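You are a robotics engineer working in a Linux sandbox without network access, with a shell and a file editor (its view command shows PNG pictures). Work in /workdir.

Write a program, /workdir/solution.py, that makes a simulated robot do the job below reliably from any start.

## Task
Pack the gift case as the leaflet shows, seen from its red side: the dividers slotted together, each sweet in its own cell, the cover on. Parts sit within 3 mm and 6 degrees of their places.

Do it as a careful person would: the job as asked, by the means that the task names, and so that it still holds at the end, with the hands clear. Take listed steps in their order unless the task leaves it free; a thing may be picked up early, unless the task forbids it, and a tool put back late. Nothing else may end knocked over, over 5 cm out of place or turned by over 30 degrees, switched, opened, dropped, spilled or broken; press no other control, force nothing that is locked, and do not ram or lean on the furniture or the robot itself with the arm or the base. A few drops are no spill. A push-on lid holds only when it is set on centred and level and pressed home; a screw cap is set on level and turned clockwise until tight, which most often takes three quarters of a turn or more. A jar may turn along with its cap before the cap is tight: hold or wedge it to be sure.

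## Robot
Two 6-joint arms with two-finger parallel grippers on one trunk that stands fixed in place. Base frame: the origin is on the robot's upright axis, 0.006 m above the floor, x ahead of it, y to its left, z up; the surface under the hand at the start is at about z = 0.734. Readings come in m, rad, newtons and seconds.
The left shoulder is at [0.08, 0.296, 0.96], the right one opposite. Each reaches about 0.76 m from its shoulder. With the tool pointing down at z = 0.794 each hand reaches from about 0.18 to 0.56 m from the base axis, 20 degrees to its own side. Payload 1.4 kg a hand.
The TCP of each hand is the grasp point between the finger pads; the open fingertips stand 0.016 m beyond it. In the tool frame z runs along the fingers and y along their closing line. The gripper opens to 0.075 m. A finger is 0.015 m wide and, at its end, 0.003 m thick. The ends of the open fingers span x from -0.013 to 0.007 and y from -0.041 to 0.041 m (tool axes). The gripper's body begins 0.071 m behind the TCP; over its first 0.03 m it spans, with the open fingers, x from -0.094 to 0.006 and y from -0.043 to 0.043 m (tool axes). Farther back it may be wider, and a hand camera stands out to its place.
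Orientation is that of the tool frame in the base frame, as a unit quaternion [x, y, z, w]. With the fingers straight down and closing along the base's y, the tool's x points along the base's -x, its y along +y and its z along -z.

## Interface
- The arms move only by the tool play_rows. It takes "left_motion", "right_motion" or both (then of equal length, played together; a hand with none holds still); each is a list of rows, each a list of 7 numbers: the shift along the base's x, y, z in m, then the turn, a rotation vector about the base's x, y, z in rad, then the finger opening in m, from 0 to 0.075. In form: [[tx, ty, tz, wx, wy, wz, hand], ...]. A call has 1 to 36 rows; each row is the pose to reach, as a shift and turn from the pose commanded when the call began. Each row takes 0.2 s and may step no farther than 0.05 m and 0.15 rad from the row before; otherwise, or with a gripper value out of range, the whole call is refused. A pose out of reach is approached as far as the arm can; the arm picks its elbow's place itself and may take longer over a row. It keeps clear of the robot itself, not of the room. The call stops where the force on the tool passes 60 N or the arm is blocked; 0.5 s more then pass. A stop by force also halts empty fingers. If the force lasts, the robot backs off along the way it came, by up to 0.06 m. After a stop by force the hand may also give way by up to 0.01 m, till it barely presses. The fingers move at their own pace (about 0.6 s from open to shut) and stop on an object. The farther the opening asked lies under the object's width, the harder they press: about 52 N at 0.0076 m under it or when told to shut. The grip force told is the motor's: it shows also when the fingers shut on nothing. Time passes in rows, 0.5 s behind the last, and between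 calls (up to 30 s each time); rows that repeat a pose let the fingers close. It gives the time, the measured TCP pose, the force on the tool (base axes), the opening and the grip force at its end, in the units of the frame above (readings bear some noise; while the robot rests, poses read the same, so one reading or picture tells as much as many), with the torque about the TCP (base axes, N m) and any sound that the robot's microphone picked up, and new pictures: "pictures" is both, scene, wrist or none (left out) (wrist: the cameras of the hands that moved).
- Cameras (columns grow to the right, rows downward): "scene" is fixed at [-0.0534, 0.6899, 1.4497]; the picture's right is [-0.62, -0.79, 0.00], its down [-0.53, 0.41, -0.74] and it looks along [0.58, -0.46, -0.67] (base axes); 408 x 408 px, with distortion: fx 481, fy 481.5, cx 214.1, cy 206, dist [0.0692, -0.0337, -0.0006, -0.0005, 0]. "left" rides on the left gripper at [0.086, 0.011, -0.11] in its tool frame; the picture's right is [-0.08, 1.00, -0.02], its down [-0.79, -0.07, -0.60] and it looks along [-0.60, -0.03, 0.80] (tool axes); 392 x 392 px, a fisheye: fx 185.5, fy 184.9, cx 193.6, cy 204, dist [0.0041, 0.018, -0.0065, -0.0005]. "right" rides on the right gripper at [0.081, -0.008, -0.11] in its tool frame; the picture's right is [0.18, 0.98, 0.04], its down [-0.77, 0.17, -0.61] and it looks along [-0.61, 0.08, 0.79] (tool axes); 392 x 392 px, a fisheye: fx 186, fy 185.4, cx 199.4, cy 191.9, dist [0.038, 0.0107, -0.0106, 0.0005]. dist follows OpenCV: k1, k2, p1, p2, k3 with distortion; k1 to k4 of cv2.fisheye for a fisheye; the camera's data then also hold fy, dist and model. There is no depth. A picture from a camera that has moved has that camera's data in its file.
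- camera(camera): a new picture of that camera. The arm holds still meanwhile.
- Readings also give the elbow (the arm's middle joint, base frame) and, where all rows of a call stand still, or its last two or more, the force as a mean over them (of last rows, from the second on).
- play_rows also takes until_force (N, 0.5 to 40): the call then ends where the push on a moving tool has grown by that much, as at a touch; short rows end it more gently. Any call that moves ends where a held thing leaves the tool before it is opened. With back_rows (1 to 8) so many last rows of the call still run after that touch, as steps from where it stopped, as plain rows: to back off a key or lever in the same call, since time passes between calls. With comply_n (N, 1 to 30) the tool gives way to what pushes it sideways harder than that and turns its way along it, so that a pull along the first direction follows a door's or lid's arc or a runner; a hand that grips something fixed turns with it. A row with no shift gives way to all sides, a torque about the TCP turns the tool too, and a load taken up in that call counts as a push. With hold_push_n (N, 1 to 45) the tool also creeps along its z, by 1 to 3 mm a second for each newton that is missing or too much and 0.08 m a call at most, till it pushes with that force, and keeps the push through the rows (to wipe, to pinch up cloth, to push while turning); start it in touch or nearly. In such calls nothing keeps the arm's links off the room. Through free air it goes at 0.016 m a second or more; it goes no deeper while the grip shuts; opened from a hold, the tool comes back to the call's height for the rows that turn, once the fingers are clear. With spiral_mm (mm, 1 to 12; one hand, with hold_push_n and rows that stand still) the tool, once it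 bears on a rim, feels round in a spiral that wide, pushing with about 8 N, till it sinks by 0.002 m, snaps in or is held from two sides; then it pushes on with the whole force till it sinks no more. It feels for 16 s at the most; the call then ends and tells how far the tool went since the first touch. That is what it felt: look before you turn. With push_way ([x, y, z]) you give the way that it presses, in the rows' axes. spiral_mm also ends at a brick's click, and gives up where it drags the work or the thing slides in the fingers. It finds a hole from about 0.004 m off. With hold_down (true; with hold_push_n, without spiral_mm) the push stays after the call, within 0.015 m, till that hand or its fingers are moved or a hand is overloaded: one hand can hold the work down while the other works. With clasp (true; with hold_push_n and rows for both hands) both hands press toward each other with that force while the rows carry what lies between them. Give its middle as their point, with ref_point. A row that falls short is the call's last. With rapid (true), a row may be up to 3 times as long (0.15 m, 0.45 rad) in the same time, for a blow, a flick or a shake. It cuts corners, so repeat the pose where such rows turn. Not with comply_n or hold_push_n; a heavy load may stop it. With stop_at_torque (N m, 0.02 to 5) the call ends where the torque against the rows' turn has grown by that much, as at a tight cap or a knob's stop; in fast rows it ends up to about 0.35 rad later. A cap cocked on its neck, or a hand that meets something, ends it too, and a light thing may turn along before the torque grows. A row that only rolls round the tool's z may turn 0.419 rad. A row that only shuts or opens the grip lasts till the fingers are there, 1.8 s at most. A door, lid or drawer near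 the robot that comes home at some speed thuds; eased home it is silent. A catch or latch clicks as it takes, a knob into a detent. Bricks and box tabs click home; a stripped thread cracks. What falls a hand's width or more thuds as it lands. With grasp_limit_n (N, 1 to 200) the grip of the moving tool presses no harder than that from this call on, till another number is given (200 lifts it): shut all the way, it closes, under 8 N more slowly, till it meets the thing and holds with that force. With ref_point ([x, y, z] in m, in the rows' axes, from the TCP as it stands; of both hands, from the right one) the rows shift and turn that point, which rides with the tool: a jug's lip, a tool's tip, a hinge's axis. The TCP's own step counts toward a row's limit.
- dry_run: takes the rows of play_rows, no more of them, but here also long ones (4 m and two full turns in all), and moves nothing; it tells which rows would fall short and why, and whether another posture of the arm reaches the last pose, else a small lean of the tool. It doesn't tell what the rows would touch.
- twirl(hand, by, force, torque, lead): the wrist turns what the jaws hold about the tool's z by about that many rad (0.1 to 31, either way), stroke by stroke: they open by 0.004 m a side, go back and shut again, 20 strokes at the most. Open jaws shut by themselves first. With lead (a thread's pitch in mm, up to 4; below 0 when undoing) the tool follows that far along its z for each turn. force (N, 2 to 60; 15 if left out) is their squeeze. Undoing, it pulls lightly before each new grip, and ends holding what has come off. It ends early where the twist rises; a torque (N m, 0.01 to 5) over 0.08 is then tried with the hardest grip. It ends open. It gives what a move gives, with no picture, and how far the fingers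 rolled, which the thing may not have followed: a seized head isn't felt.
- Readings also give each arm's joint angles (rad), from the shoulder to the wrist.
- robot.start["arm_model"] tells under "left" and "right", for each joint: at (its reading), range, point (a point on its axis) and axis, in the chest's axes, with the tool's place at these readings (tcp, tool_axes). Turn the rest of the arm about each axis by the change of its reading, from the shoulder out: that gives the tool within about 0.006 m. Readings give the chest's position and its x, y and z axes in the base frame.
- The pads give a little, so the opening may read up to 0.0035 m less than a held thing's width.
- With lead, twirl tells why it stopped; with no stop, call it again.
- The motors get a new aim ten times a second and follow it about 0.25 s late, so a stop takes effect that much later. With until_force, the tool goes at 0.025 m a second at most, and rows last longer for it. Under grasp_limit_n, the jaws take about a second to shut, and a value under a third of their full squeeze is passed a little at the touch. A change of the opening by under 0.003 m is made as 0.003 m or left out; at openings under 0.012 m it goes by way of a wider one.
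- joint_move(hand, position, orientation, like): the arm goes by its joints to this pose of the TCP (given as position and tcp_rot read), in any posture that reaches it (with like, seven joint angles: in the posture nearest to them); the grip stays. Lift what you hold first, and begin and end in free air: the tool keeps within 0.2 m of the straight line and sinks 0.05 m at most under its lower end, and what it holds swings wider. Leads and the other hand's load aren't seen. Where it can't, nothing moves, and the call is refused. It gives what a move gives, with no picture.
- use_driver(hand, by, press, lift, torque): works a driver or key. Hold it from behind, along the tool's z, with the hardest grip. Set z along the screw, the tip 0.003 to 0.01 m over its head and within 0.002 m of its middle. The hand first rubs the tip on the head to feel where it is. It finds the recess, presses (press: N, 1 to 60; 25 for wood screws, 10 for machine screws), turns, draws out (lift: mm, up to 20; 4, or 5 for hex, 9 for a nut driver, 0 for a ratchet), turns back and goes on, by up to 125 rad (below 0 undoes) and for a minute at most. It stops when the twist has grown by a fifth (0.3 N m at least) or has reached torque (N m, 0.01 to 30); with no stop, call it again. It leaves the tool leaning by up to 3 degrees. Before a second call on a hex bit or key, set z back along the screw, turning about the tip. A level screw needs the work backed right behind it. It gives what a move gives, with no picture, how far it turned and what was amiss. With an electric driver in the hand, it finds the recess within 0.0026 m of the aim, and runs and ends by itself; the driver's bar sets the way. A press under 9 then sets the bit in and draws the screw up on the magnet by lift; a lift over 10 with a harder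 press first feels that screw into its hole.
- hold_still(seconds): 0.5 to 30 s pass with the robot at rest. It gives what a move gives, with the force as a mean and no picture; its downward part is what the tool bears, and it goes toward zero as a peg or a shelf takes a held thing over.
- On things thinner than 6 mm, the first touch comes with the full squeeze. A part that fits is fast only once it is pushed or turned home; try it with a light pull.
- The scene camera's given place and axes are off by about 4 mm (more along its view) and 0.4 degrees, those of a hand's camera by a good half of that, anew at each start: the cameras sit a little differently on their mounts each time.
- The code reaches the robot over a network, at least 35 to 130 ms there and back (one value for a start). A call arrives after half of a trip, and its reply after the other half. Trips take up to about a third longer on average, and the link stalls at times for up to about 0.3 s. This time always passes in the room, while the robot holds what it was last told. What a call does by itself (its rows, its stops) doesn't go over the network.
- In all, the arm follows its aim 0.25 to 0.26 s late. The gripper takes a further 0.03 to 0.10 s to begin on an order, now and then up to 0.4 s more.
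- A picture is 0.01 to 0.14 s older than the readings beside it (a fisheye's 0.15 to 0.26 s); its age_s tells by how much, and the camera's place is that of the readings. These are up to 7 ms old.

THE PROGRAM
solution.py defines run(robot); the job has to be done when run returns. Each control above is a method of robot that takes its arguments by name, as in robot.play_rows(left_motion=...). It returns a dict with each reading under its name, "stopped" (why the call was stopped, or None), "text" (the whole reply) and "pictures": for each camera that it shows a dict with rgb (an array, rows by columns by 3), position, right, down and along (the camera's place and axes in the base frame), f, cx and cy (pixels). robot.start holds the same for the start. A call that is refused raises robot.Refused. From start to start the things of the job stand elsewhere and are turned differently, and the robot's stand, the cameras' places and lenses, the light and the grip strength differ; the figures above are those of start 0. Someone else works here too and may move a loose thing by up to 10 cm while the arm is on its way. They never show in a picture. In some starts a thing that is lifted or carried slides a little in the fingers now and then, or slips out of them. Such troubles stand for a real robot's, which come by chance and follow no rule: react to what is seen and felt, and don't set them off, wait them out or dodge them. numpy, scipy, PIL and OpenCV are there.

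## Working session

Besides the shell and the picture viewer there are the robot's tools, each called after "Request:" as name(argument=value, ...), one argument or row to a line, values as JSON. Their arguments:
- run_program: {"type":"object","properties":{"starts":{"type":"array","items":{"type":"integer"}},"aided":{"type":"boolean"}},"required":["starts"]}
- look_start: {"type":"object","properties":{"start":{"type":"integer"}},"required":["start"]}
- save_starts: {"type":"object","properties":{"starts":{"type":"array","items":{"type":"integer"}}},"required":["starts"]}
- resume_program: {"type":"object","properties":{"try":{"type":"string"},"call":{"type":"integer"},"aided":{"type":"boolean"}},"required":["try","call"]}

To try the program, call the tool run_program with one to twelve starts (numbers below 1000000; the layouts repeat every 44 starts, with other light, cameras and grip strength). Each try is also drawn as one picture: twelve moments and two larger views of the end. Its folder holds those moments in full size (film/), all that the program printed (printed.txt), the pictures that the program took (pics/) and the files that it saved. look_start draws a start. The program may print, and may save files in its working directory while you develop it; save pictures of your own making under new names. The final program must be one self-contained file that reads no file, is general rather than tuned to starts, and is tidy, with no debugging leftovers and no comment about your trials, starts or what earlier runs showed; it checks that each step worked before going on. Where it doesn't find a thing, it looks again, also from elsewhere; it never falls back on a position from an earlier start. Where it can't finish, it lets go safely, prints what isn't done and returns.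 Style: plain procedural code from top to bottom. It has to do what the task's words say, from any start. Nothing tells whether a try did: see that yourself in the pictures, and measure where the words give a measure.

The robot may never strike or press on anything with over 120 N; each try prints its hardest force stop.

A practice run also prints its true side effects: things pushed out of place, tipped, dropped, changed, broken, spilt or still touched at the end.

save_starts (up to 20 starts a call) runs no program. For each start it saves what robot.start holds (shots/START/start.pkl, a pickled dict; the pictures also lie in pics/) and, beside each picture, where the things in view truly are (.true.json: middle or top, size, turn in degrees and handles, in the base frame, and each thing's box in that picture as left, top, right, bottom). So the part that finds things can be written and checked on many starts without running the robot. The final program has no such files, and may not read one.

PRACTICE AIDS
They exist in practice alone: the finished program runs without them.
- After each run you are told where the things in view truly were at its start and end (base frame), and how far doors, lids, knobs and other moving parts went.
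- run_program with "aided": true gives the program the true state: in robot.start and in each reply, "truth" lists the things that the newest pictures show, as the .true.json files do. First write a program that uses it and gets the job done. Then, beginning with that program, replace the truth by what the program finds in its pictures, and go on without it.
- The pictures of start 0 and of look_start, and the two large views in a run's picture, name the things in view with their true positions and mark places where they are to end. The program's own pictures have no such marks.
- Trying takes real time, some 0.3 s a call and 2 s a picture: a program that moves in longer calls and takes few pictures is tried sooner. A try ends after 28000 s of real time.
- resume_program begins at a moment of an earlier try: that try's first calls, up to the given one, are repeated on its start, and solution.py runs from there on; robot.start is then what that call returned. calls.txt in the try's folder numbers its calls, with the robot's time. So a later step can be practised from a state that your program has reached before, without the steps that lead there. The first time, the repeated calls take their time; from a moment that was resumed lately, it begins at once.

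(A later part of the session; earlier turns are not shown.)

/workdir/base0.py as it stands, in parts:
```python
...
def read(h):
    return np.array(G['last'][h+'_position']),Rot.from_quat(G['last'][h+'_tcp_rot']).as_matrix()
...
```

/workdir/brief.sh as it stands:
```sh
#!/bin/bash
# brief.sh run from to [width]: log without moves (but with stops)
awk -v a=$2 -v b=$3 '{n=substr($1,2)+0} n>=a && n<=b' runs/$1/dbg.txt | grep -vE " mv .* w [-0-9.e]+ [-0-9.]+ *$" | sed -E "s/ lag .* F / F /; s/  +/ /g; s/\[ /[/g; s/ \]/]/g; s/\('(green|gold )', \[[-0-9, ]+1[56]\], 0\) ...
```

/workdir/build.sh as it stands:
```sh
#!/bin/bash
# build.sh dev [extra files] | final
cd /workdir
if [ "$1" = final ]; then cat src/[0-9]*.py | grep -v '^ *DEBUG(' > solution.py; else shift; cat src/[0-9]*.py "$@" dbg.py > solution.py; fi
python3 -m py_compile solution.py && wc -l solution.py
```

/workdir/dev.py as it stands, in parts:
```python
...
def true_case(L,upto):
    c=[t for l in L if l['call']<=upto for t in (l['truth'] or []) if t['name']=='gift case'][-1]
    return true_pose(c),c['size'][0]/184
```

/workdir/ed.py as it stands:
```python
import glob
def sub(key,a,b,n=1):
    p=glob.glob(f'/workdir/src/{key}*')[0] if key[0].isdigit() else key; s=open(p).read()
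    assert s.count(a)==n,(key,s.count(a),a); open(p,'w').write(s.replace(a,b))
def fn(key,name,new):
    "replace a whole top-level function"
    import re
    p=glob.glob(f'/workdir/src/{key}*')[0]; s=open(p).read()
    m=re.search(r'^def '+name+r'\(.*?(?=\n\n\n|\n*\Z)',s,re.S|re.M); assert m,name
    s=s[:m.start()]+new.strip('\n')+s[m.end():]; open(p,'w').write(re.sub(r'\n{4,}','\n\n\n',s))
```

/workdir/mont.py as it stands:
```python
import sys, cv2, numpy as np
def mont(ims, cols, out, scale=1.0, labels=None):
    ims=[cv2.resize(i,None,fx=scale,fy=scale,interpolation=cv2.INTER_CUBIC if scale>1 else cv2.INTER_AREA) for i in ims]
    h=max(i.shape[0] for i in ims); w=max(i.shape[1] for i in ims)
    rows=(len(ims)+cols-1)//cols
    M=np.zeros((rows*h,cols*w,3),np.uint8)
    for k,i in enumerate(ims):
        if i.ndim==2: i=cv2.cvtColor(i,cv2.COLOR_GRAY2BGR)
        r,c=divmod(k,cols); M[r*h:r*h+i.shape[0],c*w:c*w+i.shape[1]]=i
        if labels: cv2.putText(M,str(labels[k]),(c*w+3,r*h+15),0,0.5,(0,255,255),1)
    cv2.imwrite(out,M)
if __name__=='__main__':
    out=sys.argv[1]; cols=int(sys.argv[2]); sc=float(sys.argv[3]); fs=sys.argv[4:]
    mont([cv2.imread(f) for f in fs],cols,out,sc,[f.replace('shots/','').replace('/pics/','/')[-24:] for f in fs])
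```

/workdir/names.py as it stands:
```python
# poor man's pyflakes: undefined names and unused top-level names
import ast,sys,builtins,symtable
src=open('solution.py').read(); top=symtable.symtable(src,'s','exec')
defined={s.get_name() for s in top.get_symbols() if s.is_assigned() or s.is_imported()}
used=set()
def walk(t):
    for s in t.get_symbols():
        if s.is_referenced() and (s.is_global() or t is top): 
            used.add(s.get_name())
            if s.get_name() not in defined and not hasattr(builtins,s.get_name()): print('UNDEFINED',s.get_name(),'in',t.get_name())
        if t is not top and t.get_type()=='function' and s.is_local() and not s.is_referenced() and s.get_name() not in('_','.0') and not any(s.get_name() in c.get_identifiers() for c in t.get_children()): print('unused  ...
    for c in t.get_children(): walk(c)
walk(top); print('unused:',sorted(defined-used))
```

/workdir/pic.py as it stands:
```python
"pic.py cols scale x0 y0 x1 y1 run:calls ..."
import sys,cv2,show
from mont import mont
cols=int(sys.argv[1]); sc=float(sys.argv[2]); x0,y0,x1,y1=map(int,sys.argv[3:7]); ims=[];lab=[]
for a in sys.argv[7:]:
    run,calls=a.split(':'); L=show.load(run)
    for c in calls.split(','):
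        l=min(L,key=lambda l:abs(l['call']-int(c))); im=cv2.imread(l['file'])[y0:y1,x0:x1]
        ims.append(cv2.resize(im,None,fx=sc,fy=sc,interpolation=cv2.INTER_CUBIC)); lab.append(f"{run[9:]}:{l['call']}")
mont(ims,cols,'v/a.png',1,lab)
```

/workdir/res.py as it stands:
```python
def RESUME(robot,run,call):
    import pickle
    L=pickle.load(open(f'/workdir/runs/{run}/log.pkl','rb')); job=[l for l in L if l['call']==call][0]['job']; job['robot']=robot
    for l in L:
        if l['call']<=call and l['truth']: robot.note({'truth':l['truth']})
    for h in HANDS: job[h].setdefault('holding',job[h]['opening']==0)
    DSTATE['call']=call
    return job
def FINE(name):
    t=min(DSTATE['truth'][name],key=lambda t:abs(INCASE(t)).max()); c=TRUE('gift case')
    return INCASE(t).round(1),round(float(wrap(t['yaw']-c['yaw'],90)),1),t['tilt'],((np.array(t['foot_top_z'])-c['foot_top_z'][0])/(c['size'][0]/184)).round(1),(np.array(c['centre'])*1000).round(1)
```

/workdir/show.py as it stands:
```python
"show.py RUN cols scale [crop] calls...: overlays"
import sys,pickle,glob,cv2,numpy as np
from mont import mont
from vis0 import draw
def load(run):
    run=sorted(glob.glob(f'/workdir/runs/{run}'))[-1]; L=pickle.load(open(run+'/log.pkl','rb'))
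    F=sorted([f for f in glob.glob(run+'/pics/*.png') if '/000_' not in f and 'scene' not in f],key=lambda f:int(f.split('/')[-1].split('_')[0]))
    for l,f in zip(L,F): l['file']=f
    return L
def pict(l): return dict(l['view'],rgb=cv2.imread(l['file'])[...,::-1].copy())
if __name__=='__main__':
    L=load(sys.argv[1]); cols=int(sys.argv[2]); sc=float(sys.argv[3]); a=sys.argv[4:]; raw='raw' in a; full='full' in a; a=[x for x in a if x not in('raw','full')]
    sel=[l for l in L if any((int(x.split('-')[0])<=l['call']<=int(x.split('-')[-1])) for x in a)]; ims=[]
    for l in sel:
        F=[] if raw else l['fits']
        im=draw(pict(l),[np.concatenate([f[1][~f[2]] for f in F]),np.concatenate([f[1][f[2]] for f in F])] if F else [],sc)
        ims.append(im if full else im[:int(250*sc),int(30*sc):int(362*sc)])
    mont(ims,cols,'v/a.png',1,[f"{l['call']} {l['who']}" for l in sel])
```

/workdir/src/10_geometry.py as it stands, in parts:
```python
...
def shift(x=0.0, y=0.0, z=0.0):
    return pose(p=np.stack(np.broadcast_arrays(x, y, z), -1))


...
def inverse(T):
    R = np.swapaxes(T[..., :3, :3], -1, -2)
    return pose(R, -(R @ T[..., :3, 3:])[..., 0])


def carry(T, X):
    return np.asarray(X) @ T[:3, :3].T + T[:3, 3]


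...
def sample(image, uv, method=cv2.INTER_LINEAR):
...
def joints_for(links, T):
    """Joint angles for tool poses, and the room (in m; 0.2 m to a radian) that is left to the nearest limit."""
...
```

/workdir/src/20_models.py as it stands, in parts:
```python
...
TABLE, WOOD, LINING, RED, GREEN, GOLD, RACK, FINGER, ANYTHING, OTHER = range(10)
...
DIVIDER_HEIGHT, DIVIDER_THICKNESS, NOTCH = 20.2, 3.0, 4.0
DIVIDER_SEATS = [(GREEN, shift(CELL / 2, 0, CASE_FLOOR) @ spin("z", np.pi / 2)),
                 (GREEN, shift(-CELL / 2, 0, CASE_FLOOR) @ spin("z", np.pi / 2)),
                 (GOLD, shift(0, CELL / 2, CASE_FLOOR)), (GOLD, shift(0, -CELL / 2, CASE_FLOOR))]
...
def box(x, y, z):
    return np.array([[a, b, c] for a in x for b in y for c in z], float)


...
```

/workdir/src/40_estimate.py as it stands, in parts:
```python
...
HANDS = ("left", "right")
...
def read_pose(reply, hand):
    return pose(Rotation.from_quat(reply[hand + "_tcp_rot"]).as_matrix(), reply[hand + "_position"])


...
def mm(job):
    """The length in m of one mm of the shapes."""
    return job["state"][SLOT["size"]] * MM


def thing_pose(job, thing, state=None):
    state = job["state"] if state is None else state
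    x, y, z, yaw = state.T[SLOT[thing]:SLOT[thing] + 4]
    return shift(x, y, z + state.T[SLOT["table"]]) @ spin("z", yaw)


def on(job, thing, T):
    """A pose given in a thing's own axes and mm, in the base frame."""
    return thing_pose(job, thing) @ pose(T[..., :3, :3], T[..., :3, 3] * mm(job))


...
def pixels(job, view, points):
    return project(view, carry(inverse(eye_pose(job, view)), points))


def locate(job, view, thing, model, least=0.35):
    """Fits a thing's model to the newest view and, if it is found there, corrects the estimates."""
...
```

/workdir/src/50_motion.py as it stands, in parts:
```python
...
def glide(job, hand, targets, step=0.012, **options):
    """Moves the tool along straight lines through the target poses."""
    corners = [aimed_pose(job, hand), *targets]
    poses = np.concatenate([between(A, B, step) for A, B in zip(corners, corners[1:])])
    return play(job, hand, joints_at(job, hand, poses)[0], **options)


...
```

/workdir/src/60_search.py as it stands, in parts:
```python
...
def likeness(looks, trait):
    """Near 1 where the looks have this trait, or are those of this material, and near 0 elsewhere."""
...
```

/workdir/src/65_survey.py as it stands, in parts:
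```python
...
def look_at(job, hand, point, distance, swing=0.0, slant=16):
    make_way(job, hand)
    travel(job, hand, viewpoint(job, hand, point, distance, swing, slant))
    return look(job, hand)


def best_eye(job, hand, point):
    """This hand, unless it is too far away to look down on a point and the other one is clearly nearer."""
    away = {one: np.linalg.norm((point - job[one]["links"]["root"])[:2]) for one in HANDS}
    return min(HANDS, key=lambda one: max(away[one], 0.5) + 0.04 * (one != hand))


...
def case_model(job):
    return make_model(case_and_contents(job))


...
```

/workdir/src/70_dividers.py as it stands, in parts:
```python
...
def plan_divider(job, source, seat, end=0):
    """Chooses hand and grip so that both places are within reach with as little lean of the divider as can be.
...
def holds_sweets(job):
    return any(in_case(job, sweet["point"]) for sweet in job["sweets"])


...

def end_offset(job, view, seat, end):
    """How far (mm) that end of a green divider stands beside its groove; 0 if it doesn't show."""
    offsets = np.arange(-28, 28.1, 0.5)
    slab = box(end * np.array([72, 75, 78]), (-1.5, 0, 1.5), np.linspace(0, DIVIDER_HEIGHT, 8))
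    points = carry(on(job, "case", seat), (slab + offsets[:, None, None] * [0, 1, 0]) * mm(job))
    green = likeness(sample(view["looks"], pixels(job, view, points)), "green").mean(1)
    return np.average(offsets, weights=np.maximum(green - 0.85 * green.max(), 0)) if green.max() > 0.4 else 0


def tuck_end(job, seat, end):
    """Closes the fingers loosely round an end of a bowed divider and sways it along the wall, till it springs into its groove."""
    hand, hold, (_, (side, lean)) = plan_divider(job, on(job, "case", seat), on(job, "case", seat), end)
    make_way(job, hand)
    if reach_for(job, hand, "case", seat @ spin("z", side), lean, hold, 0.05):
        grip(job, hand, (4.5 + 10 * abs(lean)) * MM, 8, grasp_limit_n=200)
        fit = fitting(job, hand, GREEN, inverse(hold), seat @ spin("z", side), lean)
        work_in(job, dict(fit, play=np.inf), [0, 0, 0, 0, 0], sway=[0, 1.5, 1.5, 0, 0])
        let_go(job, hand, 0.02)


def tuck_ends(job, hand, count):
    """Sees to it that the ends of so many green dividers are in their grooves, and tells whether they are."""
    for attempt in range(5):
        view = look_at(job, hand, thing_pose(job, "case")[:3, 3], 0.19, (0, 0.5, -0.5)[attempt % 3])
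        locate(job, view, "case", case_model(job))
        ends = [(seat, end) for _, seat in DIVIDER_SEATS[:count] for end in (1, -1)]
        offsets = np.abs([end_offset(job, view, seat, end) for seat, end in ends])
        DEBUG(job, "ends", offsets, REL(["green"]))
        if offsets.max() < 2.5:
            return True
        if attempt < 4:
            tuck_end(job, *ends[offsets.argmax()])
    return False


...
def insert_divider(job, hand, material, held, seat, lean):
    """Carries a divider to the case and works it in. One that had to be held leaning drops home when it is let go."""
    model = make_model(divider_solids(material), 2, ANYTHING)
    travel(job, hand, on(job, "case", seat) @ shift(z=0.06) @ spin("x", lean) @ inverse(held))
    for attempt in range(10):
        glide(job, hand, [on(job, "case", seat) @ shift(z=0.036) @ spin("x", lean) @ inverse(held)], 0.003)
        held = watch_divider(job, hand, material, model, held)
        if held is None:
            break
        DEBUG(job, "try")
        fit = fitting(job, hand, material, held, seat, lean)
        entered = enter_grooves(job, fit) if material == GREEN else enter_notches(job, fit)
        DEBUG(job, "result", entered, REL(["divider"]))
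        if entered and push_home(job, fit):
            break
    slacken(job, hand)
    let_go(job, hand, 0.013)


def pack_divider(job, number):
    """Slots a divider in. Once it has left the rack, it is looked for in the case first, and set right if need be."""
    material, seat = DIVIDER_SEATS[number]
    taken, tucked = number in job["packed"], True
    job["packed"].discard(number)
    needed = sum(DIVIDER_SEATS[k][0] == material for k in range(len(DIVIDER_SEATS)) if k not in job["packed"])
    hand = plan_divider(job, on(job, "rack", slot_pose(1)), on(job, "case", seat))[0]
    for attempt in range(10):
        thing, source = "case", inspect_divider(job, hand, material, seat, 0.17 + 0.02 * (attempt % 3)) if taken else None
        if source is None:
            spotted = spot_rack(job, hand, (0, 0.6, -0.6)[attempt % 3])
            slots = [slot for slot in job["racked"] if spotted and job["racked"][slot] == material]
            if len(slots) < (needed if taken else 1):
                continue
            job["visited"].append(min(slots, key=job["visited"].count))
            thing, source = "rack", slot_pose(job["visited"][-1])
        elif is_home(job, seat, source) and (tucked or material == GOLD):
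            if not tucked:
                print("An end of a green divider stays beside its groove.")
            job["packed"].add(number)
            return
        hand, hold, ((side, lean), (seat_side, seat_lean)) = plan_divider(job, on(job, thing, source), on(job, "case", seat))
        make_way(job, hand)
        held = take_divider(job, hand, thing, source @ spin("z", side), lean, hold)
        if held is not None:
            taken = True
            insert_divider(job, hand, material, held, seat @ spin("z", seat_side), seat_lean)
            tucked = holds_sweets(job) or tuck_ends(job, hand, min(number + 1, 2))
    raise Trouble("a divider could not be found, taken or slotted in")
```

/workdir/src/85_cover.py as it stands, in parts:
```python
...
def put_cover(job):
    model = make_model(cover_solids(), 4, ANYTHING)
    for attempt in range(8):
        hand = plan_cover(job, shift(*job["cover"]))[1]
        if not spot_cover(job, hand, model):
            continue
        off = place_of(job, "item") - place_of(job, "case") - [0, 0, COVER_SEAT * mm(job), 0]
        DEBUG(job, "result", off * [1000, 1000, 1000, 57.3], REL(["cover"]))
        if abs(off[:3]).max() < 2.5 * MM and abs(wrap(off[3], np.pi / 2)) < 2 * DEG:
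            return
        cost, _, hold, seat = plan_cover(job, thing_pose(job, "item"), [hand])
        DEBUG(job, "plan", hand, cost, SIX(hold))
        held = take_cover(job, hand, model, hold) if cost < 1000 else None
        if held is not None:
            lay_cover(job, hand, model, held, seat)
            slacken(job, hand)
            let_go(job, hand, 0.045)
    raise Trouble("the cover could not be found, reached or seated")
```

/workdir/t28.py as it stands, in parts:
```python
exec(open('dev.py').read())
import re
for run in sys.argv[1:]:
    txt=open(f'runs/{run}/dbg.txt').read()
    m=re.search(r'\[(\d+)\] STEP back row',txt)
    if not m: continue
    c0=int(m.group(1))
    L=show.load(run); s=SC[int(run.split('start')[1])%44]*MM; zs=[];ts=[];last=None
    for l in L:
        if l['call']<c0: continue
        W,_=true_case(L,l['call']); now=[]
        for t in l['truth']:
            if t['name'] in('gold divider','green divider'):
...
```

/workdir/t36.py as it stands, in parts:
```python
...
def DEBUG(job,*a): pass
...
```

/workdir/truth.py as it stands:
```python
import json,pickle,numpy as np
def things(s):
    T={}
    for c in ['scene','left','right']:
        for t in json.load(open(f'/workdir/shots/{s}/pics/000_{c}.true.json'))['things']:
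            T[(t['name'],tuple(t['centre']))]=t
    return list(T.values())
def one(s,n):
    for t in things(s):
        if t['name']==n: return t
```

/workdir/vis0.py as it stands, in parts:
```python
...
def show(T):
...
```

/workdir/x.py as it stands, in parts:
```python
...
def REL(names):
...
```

View /workdir/v/a.png

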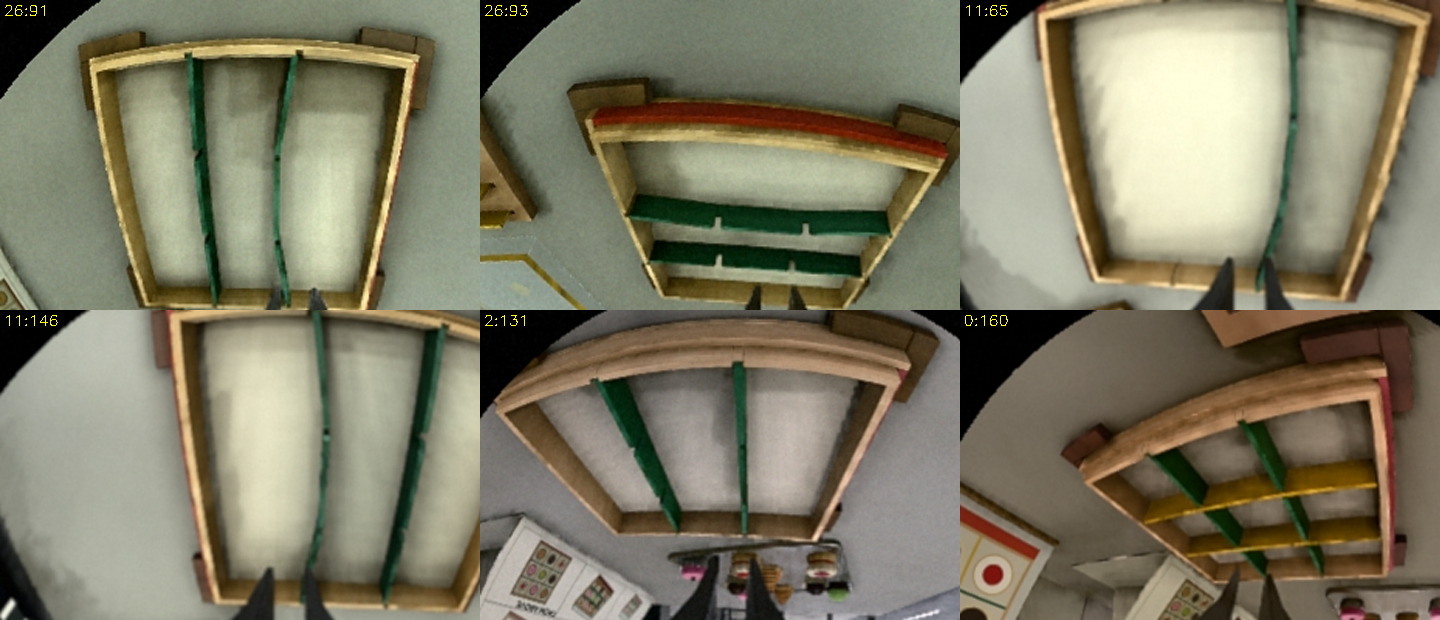

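```bash
cd /workdir && cat > /tmp/e.py <<'E'
from ed import *
fn('70','end_offset','''def out_of_line(job, view, seat, along):
    """How far (mm) a green divider stands beside its seat, so far along it; 0 if it doesn't show there."""
    offsets = np.arange(-28, 28.1, 0.5)
    slab = box(along + np.array([-3, 0, 3]), (-1.5, 0, 1.5), np.linspace(0, DIVIDER_HEIGHT, 8))
    points = carry(on(job, "case", seat), (slab + offsets[:, None, None] * [0, 1, 0]) * mm(job))
    green = likeness(sample(view["looks"], pixels(job, view, points)), "green").mean(1)
    return abs(np.average(offsets, weights=np.maximum(green - 0.85 * green.max(), 0))) if green.max() > 0.4 else 0
''')
fn('70','tuck_ends','''def straighten(job, hand, count):
    """Sees to it that so many green dividers stand straight, with both ends in their grooves, and tells whether they do."""
    tucked = []
    for distance in (0.19, 0.17, 0.21, 0.18, 0.2):
        middle = thing_pose(job, "case")[:3, 3]
        view = look_at(job, best_eye(job, hand, middle), middle, distance)
        locate(job, view, "case", case_model(job))
        off = np.array([[out_of_line(job, view, seat, along) for along in (0, 75, -75)] for _, seat in DIVIDER_SEATS[:count]])
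        DEBUG(job, "ends", off.ravel(), REL(["green"]))
        if off.max() < 2.7 or len(tucked) == 4:
            return off.max() < 2.7
        worst = off.max(1).argmax()
        tucked.append(min((worst, 1), (worst, -1), key=lambda end: (tucked.count(end), -off[end])))
        tuck_end(job, DIVIDER_SEATS[worst][1], tucked[-1][1])
''')
sub('70','''            tucked = holds_sweets(job) or tuck_ends(job, hand, min(number + 1, 2))''','''            straight = holds_sweets(job) or straighten(job, hand, min(number + 1, 2))''')
sub('70','taken, tucked = ','taken, straight = ')
sub('70','''and (tucked or material == GOLD):
            if not tucked:''','''and (straight or material == GOLD):
            if not straight:''')
sub('70','''    hand, hold, (_, (side, lean)) = plan_divider(job, on(job, "case", seat), on(job, "case", seat), end)
''','''    try:
        hand, hold, (_, (side, lean)) = plan_divider(job, on(job, "case", seat), on(job, "case", seat), end)
    except Trouble:
        return
''')
E
PYTHONPATH=. python3 /tmp/e.py; cat > x2.py <<'E'
def run(robot):
    for run,call,count in (('048_start19',161,2),('048_start6',122,2),('048_start16',848,2),('048_start26',91,2),('046_start11',65,1)):
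        job=RESUME(robot,run,call)
        if all(abs(joints_for(job[h]['links'],read_pose(robot.start,h))[0]-job[h]['joints']).max()<0.004 for h in HANDS): break
        DSTATE['truth'].clear()
    else: return print('no match')
    print(run,straighten(job,job['working'],count))
E
./build.sh dev x.py res.py x2.py; python3 names.py | grep -v "unused local"
```

```text
1924 solution.py
unused: ['FINE']
```

Request:
resume_program(
  try="048_start19",
  call=161,
  aided=true,
)

```text
start 19: the program ran to its end; ended at 364 s after 0 calls; force stops 0; side effects: none; picture: runs/050_start19/film.png
truly, at the start (base frame, m): green divider middle [0.343, -0.287, 0.766], turned -119.0 degrees; gold divider middle [0.398, -0.318, 0.766], turned -119.0 degrees; green divider middle [0.371, -0.302, 0.766], turned -119.0 degrees; gold divider middle [0.426, -0.333, 0.766], turned -119.0 degrees; beehive sweet middle [0.542, 0.154, 0.769], turned -74.0 degrees; punch cake middle [0.57, 0.261, 0.767], turned 129.0 degrees; jam biscuit middle [0.419, 0.327, 0.765], turned 53.0 degrees; rum ball middle [0.554, 0.307, 0.768], turned 139.0 degrees; marzipan dome middle [0.475, 0.25, 0.768], turned 39.0 degrees; punch cake middle [0.412, 0.259, 0.767], turned 23.0 degrees; jam biscuit middle [0.443, 0.162, 0.765], turned 113.0 degrees; rum ball middle [0.491, 0.338, 0.768], turned -111.0 degrees; beehive sweet middle [0.492, 0.151, 0.769], turned 38.0 degrees; clear cover middle [0.637, -0.335, 0.774], turned -118.0 degrees; divider rack middle [0.384, -0.31, 0.755], turned -119.0 degrees; gift case middle [0.516, -0.046, 0.763], turned -86.0 degrees
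truly, at the end (base frame, m): green divider middle [0.547, -0.045, 0.765], turned 94.0 degrees; gold divider middle [0.516, -0.018, 0.766], turned -176.0 degrees; green divider middle [0.488, -0.05, 0.766], turned -80.0 degrees; gold divider middle [0.426, -0.333, 0.766], turned -119.0 degrees; beehive sweet middle [0.542, 0.154, 0.769], turned -74.0 degrees; punch cake middle [0.57, 0.261, 0.767], turned 129.0 degrees; jam biscuit middle [0.419, 0.327, 0.765], turned 53.0 degrees; rum ball middle [0.554, 0.307, 0.768], turned 139.0 degrees; marzipan dome middle [0.475, 0.25, 0.768], turned 39.0 degrees; punch cake middle [0.412, 0.259, 0.767], turned 23.0 degrees; jam biscuit middle [0.443, 0.162, 0.765], turned 113.0 degrees; rum ball middle [0.491, 0.338, 0.768], turned -111.0 degrees; beehive sweet middle [0.492, 0.151, 0.769], turned 38.0 degrees; clear cover middle [0.637, -0.335, 0.774], turned -118.0 degrees; gift case middle [0.517, -0.047, 0.763], turned -86.0 degrees; sweets tray middle [0.494, 0.244, 0.753], turned -91.0 degrees
no match
```

Request:
resume_program(
  try="048_start26",
  call=91,
  aided=true,
)

```text
start 26: the program ran to its end; ended at 233 s after 14 calls; force stops 0; side effects: none; picture: runs/051_start26/film.png
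truly, at the start (base frame, m): green divider middle [0.38, -0.344, 0.752], turned -93.0 degrees; gold divider middle [0.437, -0.347, 0.752], turned -93.0 degrees; green divider middle [0.408, -0.346, 0.752], turned -93.0 degrees; gold divider middle [0.465, -0.348, 0.752], turned -93.0 degrees; beehive sweet middle [0.478, 0.197, 0.755], turned -129.0 degrees; punch cake middle [0.478, 0.116, 0.754], turned -6.0 degrees; jam biscuit middle [0.469, 0.301, 0.752], turned 127.0 degrees; rum ball middle [0.529, 0.274, 0.755], turned -45.0 degrees; marzipan dome middle [0.525, 0.187, 0.754], turned 24.0 degrees; punch cake middle [0.425, 0.275, 0.754], turned 144.0 degrees; jam biscuit middle [0.388, 0.237, 0.752], turned 123.0 degrees; rum ball middle [0.412, 0.167, 0.755], turned 6.0 degrees; beehive sweet middle [0.568, 0.209, 0.755], turned 8.0 degrees; clear cover middle [0.601, -0.365, 0.759], turned -88.0 degrees; gift case middle [0.489, -0.085, 0.75], turned -92.0 degrees; divider rack middle [0.422, -0.346, 0.742], turned -93.0 degrees
truly, at the end (base frame, m): green divider middle [0.516, -0.087, 0.751], turned -91.0 degrees; gold divider middle [0.435, -0.347, 0.752], turned -93.0 degrees; green divider middle [0.463, -0.085, 0.751], turned -91.0 degrees; gold divider middle [0.464, -0.349, 0.752], turned -93.0 degrees; beehive sweet middle [0.478, 0.197, 0.755], turned -129.0 degrees; punch cake middle [0.478, 0.116, 0.754], turned -6.0 degrees; jam biscuit middle [0.469, 0.301, 0.752], turned 127.0 degrees; rum ball middle [0.529, 0.274, 0.755], turned -45.0 degrees; marzipan dome middle [0.525, 0.187, 0.754], turned 24.0 degrees; punch cake middle [0.425, 0.275, 0.754], turned 144.0 degrees; jam biscuit middle [0.388, 0.237, 0.752], turned 123.0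 degrees; rum ball middle [0.412, 0.167, 0.755], turned 6.0 degrees; beehive sweet middle [0.568, 0.209, 0.755], turned 8.0 degrees; clear cover middle [0.601, -0.365, 0.759], turned -88.0 degrees; gift case middle [0.49, -0.085, 0.75], turned -91.0 degrees; sweets tray middle [0.477, 0.22, 0.741], turned -134.0 degrees
048_start26 True
```

Request:
resume_program(
  try="046_start11",
  call=65,
  aided=true,
)

```text
start 11: the program ran to its end; ended at 182 s after 15 calls; force stops 0; side effects: none; picture: runs/052_start11/film.png
truly, at the start (base frame, m): green divider middle [0.348, -0.162, 0.761], turned -61.0 degrees; gold divider middle [0.404, -0.131, 0.761], turned -61.0 degrees; green divider middle [0.376, -0.146, 0.761], turned -61.0 degrees; gold divider middle [0.432, -0.116, 0.761], turned -61.0 degrees; beehive sweet middle [0.481, 0.429, 0.764], turned -87.0 degrees; punch cake middle [0.451, 0.302, 0.762], turned 68.0 degrees; jam biscuit middle [0.343, 0.456, 0.76], turned 140.0 degrees; rum ball middle [0.377, 0.306, 0.763], turned 77.0 degrees; marzipan dome middle [0.48, 0.351, 0.763], turned -17.0 degrees; punch cake middle [0.349, 0.377, 0.762], turned -28.0 degrees; jam biscuit middle [0.415, 0.346, 0.76], turned 92.0 degrees; rum ball middle [0.399, 0.426, 0.763], turned -82.0 degrees; beehive sweet middle [0.316, 0.321, 0.764], turned -108.0 degrees; clear cover middle [0.616, -0.171, 0.769], turned -94.0 degrees; divider rack middle [0.39, -0.139, 0.75], turned -61.0 degrees; gift case middle [0.467, 0.13, 0.758], turned -85.0 degrees
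truly, at the end (base frame, m): green divider middle [0.495, 0.132, 0.76], turned -85.0 degrees; gold divider middle [0.404, -0.131, 0.761], turned -61.0 degrees; green divider middle [0.376, -0.146, 0.761], turned -61.0 degrees; gold divider middle [0.432, -0.116, 0.761], turned -61.0 degrees; beehive sweet middle [0.481, 0.429, 0.764], turned -87.0 degrees; punch cake middle [0.451, 0.302, 0.762], turned 68.0 degrees; rum ball middle [0.377, 0.306, 0.763], turned 77.0 degrees; marzipan dome middle [0.48, 0.351, 0.763], turned -17.0 degrees; punch cake middle [0.349, 0.377, 0.762], turned -28.0 degrees; jam biscuit middle [0.415, 0.346, 0.76], turned 92.0 degrees; beehive sweet middle [0.316, 0.321, 0.764], turned -108.0 degrees; clear cover middle [0.616, -0.171, 0.769], turned -94.0 degrees; gift case middle [0.466, 0.13, 0.758], turned -85.0 degrees; divider rack middle [0.39, -0.139, 0.75], turned -61.0 degrees; sweets tray middle [0.398, 0.368, 0.748], turned -98.0 degrees; packing card middle [0.826, 0.029, 0.864], turned -85.0 degrees
046_start11 True
```

```bash
cd /workdir && for r in $(ls -d runs/05* | tail -3); do echo $r; grep -E "ends|plan|now|off" $r/dbg.txt | cut -c1-170; done
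```

```text
runs/050_start19
runs/051_start26
[93] ends [0.   0.19 0.21 9.82 2.04 4.18] [('green', [29, 0, 15], 0), ('green', [-23, 1, 16], 2)]
[93] plan right 2.381 [-51.95   0.    25.85   0.   175.01   0.  ] [0. 0. 0. 0.]
[101] now [0 0 0 0 0] [0.  1.5 1.5 0.  0. ] 0 [-0.19  0.19  0.61 -0.37 -0.21]
[105] ends [0.05 0.32 0.34 0.51 0.14 0.33] [('green', [28, -2, 15], 0), ('green', [-29, -1, 15], 0)]
runs/052_start11
[67] ends [9.66 3.29 3.12] [('green', [33, -1, 18], 2)]
[67] plan left 2.404 [-58.17   0.    28.18   0.   175.01   0.  ] [180.   0. 180.   0.]
[76] now [0 0 0 0 0] [0.  1.5 1.5 0.  0. ] 0 [-1.34 -0.74 -0.9  -1.02 -0.56]
[80] ends [0.78 0.46 0.11] [('green', [27, -1, 16], 0)]
```

```bash
cd /workdir && cat > x2.py <<'E'
def run(robot):
    C=[]
    for run,call,count in (('048_start19',161,2),('048_start6',122,2)):
        job=RESUME(robot,run,call)
        C.append((max(abs(joints_for(job[h]['links'],read_pose(robot.start,h))[0]-job[h]['joints']).max() for h in HANDS),run,call,count))
    _,run,call,count=min(C); DSTATE['truth'].clear(); job=RESUME(robot,run,call)
    print(_,run,straighten(job,job['working'],count))
E
./build.sh dev x.py res.py x2.py
```

```text
1924 solution.py
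```

Request:
resume_program(
  try="048_start19",
  call=161,
  aided=true,
)

```text
start 19: the program ran to its end; ended at 417 s after 18 calls; force stops 0; side effects: none; picture: runs/053_start19/film.png
truly, at the start (base frame, m): green divider middle [0.343, -0.287, 0.766], turned -119.0 degrees; gold divider middle [0.398, -0.318, 0.766], turned -119.0 degrees; green divider middle [0.371, -0.302, 0.766], turned -119.0 degrees; gold divider middle [0.426, -0.333, 0.766], turned -119.0 degrees; beehive sweet middle [0.542, 0.154, 0.769], turned -74.0 degrees; punch cake middle [0.57, 0.261, 0.767], turned 129.0 degrees; jam biscuit middle [0.419, 0.327, 0.765], turned 53.0 degrees; rum ball middle [0.554, 0.307, 0.768], turned 139.0 degrees; marzipan dome middle [0.475, 0.25, 0.768], turned 39.0 degrees; punch cake middle [0.412, 0.259, 0.767], turned 23.0 degrees; jam biscuit middle [0.443, 0.162, 0.765], turned 113.0 degrees; rum ball middle [0.491, 0.338, 0.768], turned -111.0 degrees; beehive sweet middle [0.492, 0.151, 0.769], turned 38.0 degrees; clear cover middle [0.637, -0.335, 0.774], turned -118.0 degrees; divider rack middle [0.384, -0.31, 0.755], turned -119.0 degrees; gift case middle [0.516, -0.046, 0.763], turned -86.0 degrees
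truly, at the end (base frame, m): green divider middle [0.546, -0.044, 0.765], turned 94.0 degrees; gold divider middle [0.514, -0.017, 0.765], turned -175.0 degrees; green divider middle [0.487, -0.049, 0.765], turned -86.0 degrees; gold divider middle [0.426, -0.333, 0.766], turned -119.0 degrees; beehive sweet middle [0.542, 0.154, 0.769], turned -74.0 degrees; punch cake middle [0.57, 0.261, 0.767], turned 129.0 degrees; jam biscuit middle [0.419, 0.327, 0.765], turned 53.0 degrees; rum ball middle [0.554, 0.307, 0.768], turned 139.0 degrees; marzipan dome middle [0.475, 0.25, 0.768], turned 39.0 degrees; punch cake middle [0.412, 0.259, 0.767], turned 23.0 degrees; jam biscuit middle [0.443, 0.162, 0.765], turned 113.0 degrees; rum ball middle [0.491, 0.338, 0.768], turned -111.0 degrees; beehive sweet middle [0.492, 0.151, 0.769], turned 38.0 degrees; clear cover middle [0.637, -0.335, 0.774], turned -118.0 degrees; gift case middle [0.516, -0.046, 0.763], turned -86.0 degrees; sweets tray middle [0.494, 0.244, 0.753], turned -91.0 degrees
0.003693782497939946 048_start19 True
```

Request:
resume_program(
  try="048_start6",
  call=122,
  aided=true,
)

```text
start 6: the program ran to its end; ended at 325 s after 22 calls; force stops 0; side effects: none; picture: runs/054_start6/film.png
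truly, at the start (base frame, m): green divider middle [0.263, -0.219, 0.762], turned -81.0 degrees; gold divider middle [0.324, -0.209, 0.762], turned -81.0 degrees; green divider middle [0.294, -0.214, 0.762], turned -81.0 degrees; gold divider middle [0.355, -0.204, 0.762], turned -81.0 degrees; beehive sweet middle [0.504, 0.379, 0.765], turned 99.0 degrees; punch cake middle [0.584, 0.202, 0.763], turned -60.0 degrees; jam biscuit middle [0.42, 0.376, 0.761], turned -63.0 degrees; rum ball middle [0.562, 0.303, 0.764], turned -138.0 degrees; marzipan dome middle [0.586, 0.344, 0.764], turned 135.0 degrees; punch cake middle [0.489, 0.242, 0.763], turned 23.0 degrees; jam biscuit middle [0.411, 0.228, 0.761], turned -80.0 degrees; rum ball middle [0.411, 0.287, 0.764], turned -53.0 degrees; beehive sweet middle [0.497, 0.318, 0.765], turned 149.0 degrees; clear cover middle [0.505, -0.29, 0.769], turned -78.0 degrees; divider rack middle [0.309, -0.212, 0.751], turned -81.0 degrees; gift case middle [0.494, -0.006, 0.759], turned -96.0 degrees
truly, at the end (base frame, m): green divider middle [0.522, -0.008, 0.761], turned -96.0 degrees; gold divider middle [0.496, 0.024, 0.761], turned 174.0 degrees; green divider middle [0.465, -0.002, 0.761], turned -96.0 degrees; gold divider middle [0.354, -0.204, 0.762], turned -81.0 degrees; beehive sweet middle [0.504, 0.379, 0.765], turned 99.0 degrees; punch cake middle [0.584, 0.202, 0.763], turned -60.0 degrees; jam biscuit middle [0.42, 0.376, 0.761], turned -63.0 degrees; rum ball middle [0.562, 0.303, 0.764], turned -138.0 degrees; marzipan dome middle [0.586, 0.344, 0.764], turned 135.0 degrees; punch cake middle [0.489, 0.242, 0.763], turned 23.0 degrees; jam biscuit middle [0.411, 0.228, 0.761], turned -80.0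 degrees; rum ball middle [0.411, 0.287, 0.764], turned -53.0 degrees; beehive sweet middle [0.497, 0.318, 0.765], turned 149.0 degrees; clear cover middle [0.505, -0.29, 0.769], turned -78.0 degrees; gift case middle [0.494, -0.005, 0.759], turned -96.0 degrees; sweets tray middle [0.502, 0.297, 0.749], turned -93.0 degrees
0.003512416109702099 048_start6 True
```

```bash
cd /workdir && for r in $(ls -d runs/05* | tail -2); do echo $r; grep -E "ends|plan|now|off" $r/dbg.txt | cut -c1-170; done; python3 t28.py 048_start3 | cut -c1-900
```

```text
runs/053_start19
[163] ends [0.88 1.28 0.82 4.8  3.3  2.09] [('green', [28, 0, 15], 0), ('green', [-27, -1, 16], 1)]
[163] plan left 3.191 [-61.71   0.    27.99   0.   165.01   0.  ] [180.   0. 180.   0.]
[173] now [0 0 0 0 0] [0.  1.5 1.5 0.  0. ] 0 [ 1.32 -0.92 -0.18  1.89  1.65]
[179] ends [0.01 0.26 0.12 0.63 0.42 0.64] [('green', [28, 0, 15], 0), ('green', [-27, -1, 15], 0)]
runs/054_start6
[124] ends [0.88 0.85 1.04 4.15 4.38 1.74] [('green', [29, -1, 16], 0), ('green', [-28, -1, 16], 1)]
[124] plan left 2.567 [-56.35   0.    27.5    0.   175.01   0.  ] [180.   0. 180.   0.]
[138] now [0 0 0 0 0] [0.  1.5 1.5 0.  0. ] 0 [ 0.75 -0.48 -0.33  1.44  1.17]
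[144] ends [0.44 0.07 0.25 0.01 0.44 0.64] [('green', [28, 0, 16], 0), ('green', [-29, 0, 16], 0)]
048_start3 max z 15.6 max tilt 6 last [0, 6, 0, 1]
```

```bash
cd /workdir; ls -ld --time-style=+%H:%M runs/04[2-9]* runs/05* | awk '{print $6,$7}' | tr '\n' ' '; cat > t41.py <<'E'
exec(open('dev.py').read())
import re
for run in sorted(sum([glob.glob(f'runs/{p}') for p in sys.argv[1:]],[])):
    L=show.load(run[5:]); last={}; out=[]
    steps=re.findall(r'\[(\d+)\] STEP',open(run+'/dbg.txt').read())
    if len(steps)<6: continue
    for l in L:
        if l['call']<int(steps[5]): continue
        W,s=true_case(L,l['call'])
        for t in l['truth'] or []:
            if t['name']=='gold divider':
                k='LR'[int(carry(inverse(W),t['centre'])[1]<0)]
                if abs(last.get(k,0)-t['tilt'])>=2: out.append(f"{l['call']}{l['who'][:5]}:{k}{t['tilt']}"); last[k]=t['tilt']
    print(run[5:],steps[-2:],*out)
E
python3 t41.py '048*' '046*' '042*'| cut -c1-250
```

```text
09:03 runs/042_start0 09:14 runs/042_start18 09:11 runs/042_start2 09:07 runs/042_start34 09:08 runs/042_start37 09:03 runs/042_start40 09:05 runs/042_start42 08:49 runs/042_start5 09:20 runs/043_start5 09:22 runs/044_start5 09:23 runs/045_start5 09:57 runs/046_start10 09:59 runs/046_start11 10:00 runs/046_start23 09:34 runs/046_start3 09:59 runs/046_start4 10:01 runs/046_start5 10:08 runs/046_start6 09:59 runs/046_start8 11:04 runs/048_start12 11:01 runs/048_start13 11:02 runs/048_start15 12:36 runs/048_start16 10:48 runs/048_start17 13:48 runs/048_start19 11:04 runs/048_start22 11:06 runs/048_start23 11:23 runs/048_start26 11:04 runs/048_start28 11:05 runs/048_start3 13:02 runs/048_start6 14:55 runs/049_start19 15:16 runs/050_start19 15:20 runs/051_start26 15:24 runs/052_start11 15:25 runs/053_start19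 15:32 runs/054_start6 042_start0 ['614', '640']
042_start18 ['718', '749'] 169look_:R2 218look_:R0 326look_:L2 333look_:L0 346watch:R5 544look_:L4 544look_:R0 574look_:L2 607look_:R2 780watch:L0 780watch:R0
042_start2 ['706', '793'] 441look_:L6 603look_:L0 639look_:L2 654watch:L0
042_start34 ['669', '695'] 427look_:L5 479watch:L3 729look_:L0
042_start37 ['735', '764'] 495look_:L2 495look_:R4 601look_:L0 601look_:R1
042_start40 ['585', '612'] 422look_:R4 478watch:L6 478watch:R2 548look_:L1 585look_:R0
042_start42 ['610', '637'] 370look_:L2 370look_:R6
046_start10 ['595', '646'] 280look_:L4
046_start11 ['614', '658']
046_start23 ['331', '520'] 450look_:L3 749look_:L1
046_start4 ['650', '700']
046_start5 ['637', '685']
046_start6 ['157', '282']
046_start8 ['657', '702']
048_start12 ['715', '762']
048_start13 ['577', '624']
048_start15 ['548', '600']
048_start16 ['1360', '1410'] 890look_:R5 1010watch:R1
048_start22 ['709', '761']
048_start23 ['676', '721'] 384look_:R5 458look_:R2 553watch:L4 553watch:R0 605look_:L0 642look_:L3 753look_:L0
048_start26 ['913', '958']
048_start28 ['660', '707']
048_start3 ['696', '743'] 464look_:L2 476watch:L6
```

```bash
cd /workdir && cat > /tmp/e.py <<'E'
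from ed import *
sub('70','''    for attempt in range(10):
        glide(job, hand, [on(job, "case", seat) @ shift(z=0.036)''','''    for attempt in range(7):
        glide(job, hand, [on(job, "case", seat) @ shift(z=0.036)''')
sub('70','''    for attempt in range(10):
        thing, source''','''    for attempt in range(8):
        thing, source''')
E
PYTHONPATH=. python3 /tmp/e.py; ./build.sh dev x.py; for r in runs/04[268]*; do awk '/STEP last check/{f=1} f && /inspect/' $r/dbg.txt | sed -E "s/  +/ /g; s/\[ /[/g" | awk -v r=${r:5} 'NR%2==0{printf "%s %s sh%.2f y%s roll %s | ", (NR==2?r:""), $1, $3, $5, $7} END{if(NR)print ""}'; done; ./brief.sh 048_start3 440 480 150 | grep -v "fit " | head -20;  ./brief.sh 042_start42 335 372 150 | grep -v "fit " | head -20; python3 pic.py 3 1.55 10 0 320 200 048_start3:698,700,703 042_start42:617,619,612
```

```text
1906 solution.py
042_start0 [618] sh0.59 y-2.9 roll -0.46 |  [622] sh0.63 y2.9 roll -2.21 | 
042_start18 [723] sh0.78 y0.95 roll -1.02 |  [727] sh0.72 y0.28 roll -1.64 | 
042_start2 [712] sh0.69 y0.29 roll 0.8 |  [716] sh0.70 y0.71 roll 1.16 | 
042_start34 [673] sh0.68 y0.49 roll 3.48 |  [677] sh0.67 y-0.05 roll 0.92 | 
042_start37 [740] sh0.67 y1.44 roll 2.52 |  [744] sh0.71 y0.62 roll 0.97 | 
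042_start40 [590] sh0.61 y2.92 roll -0.18 |  [594] sh0.50 y3.08 roll 1.76 | 
042_start42 [615] sh0.64 y-2.51 roll 1.49 |  [619] sh0.72 y-3.37 roll -1.62 | 
046_start10 [600] sh0.66 y-0.1 roll -2.86 |  [604] sh0.63 y0.54 roll 1.18 | 
046_start11 [618] sh0.62 y1.87 roll -2.21 |  [622] sh0.60 y2.17 roll 5.05 | 
046_start4 [656] sh0.58 y4.97 roll 1.54 |  [660] sh0.62 y-1.13 roll 2.5 | 
046_start5 [641] sh0.66 y-0.83 roll -1.73 |  [647] sh0.69 y0.61 roll 1.13 | 
046_start8 [662] sh0.60 y1.18 roll 2. |  [666] sh0.65 y0.67 roll 2.41 | 
048_start12 [720] sh0.67 y4.12 roll 0.9 |  [724] sh0.58 y3.49 roll 0.76 | 
048_start13 [581] sh0.66 y2. roll -3.28 |  [586] sh0.55 y0.4 roll 1.41 | 
048_start15 [553] sh0.69 y0.37 roll 1.55 |  [557] sh0.64 y0.42 roll 0.93 | 
048_start16 [1364] sh0.67 y-0.59 roll -2.45 |  [1369] sh0.63 y-1.57 roll 0.83 | 
048_start22 [714] sh0.69 y-0.99 roll 1.76 |  [718] sh0.61 y-0.2 roll 1.29 | 
048_start23 [681] sh0.69 y0.93 roll -2.44 |  [685] sh0.75 y0.35 roll 0.73 | 
048_start26 [918] sh0.58 y-2.92 roll -0.17 |  [922] sh0.52 y1.62 roll 0.04 | 
048_start28 [665] sh0.52 y1.06 roll 2.11 |  [669] sh0.57 y0.21 roll 1.36 | 
048_start3 [701] sh0.67 y-2.1 roll -1.76 |  [705] sh0.62 y0.23 roll 0.19 | 
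[442] squeeze 34.27 [1.2, 1.2, 0.6, 0.8, 0.8]
[451] now [0.44 -0.3 2.5 -0.0 0.0 -0.1]
[457] places [-2.06 1.6 -2.4 1.4]
[457] result (1, 1) 14 [-2.3 1.6 5.8] 2.638 ('marzi', [-2.1, 1.0, 18.7], 0)
[457] plan left 3.435 [28. -45.25 -45.2] [0. 0. 0.]
[466] grasp [1.11 0.3] -0.7273
[473] squeeze 34.55 [0.6, 1.0, 1.1, 0.7, 0.8]
[341] grasp [0.09 -0.9] -0.0193
[348] squeeze 33.56 [0.4, 0.6, 0.9, 1.3, 0.4]
[355] squeeze 33.56 [0.5, 0.5, 0.9, 0.1, 0.7]
[364] now [-0.04 -0.1 1.6 0.0 0.1 -0.0]
[370] result (1, 2) 11 [1. -56.8 5.8] 1.193 ('punch', [0.0, -56.6, 18.9], 0)
```

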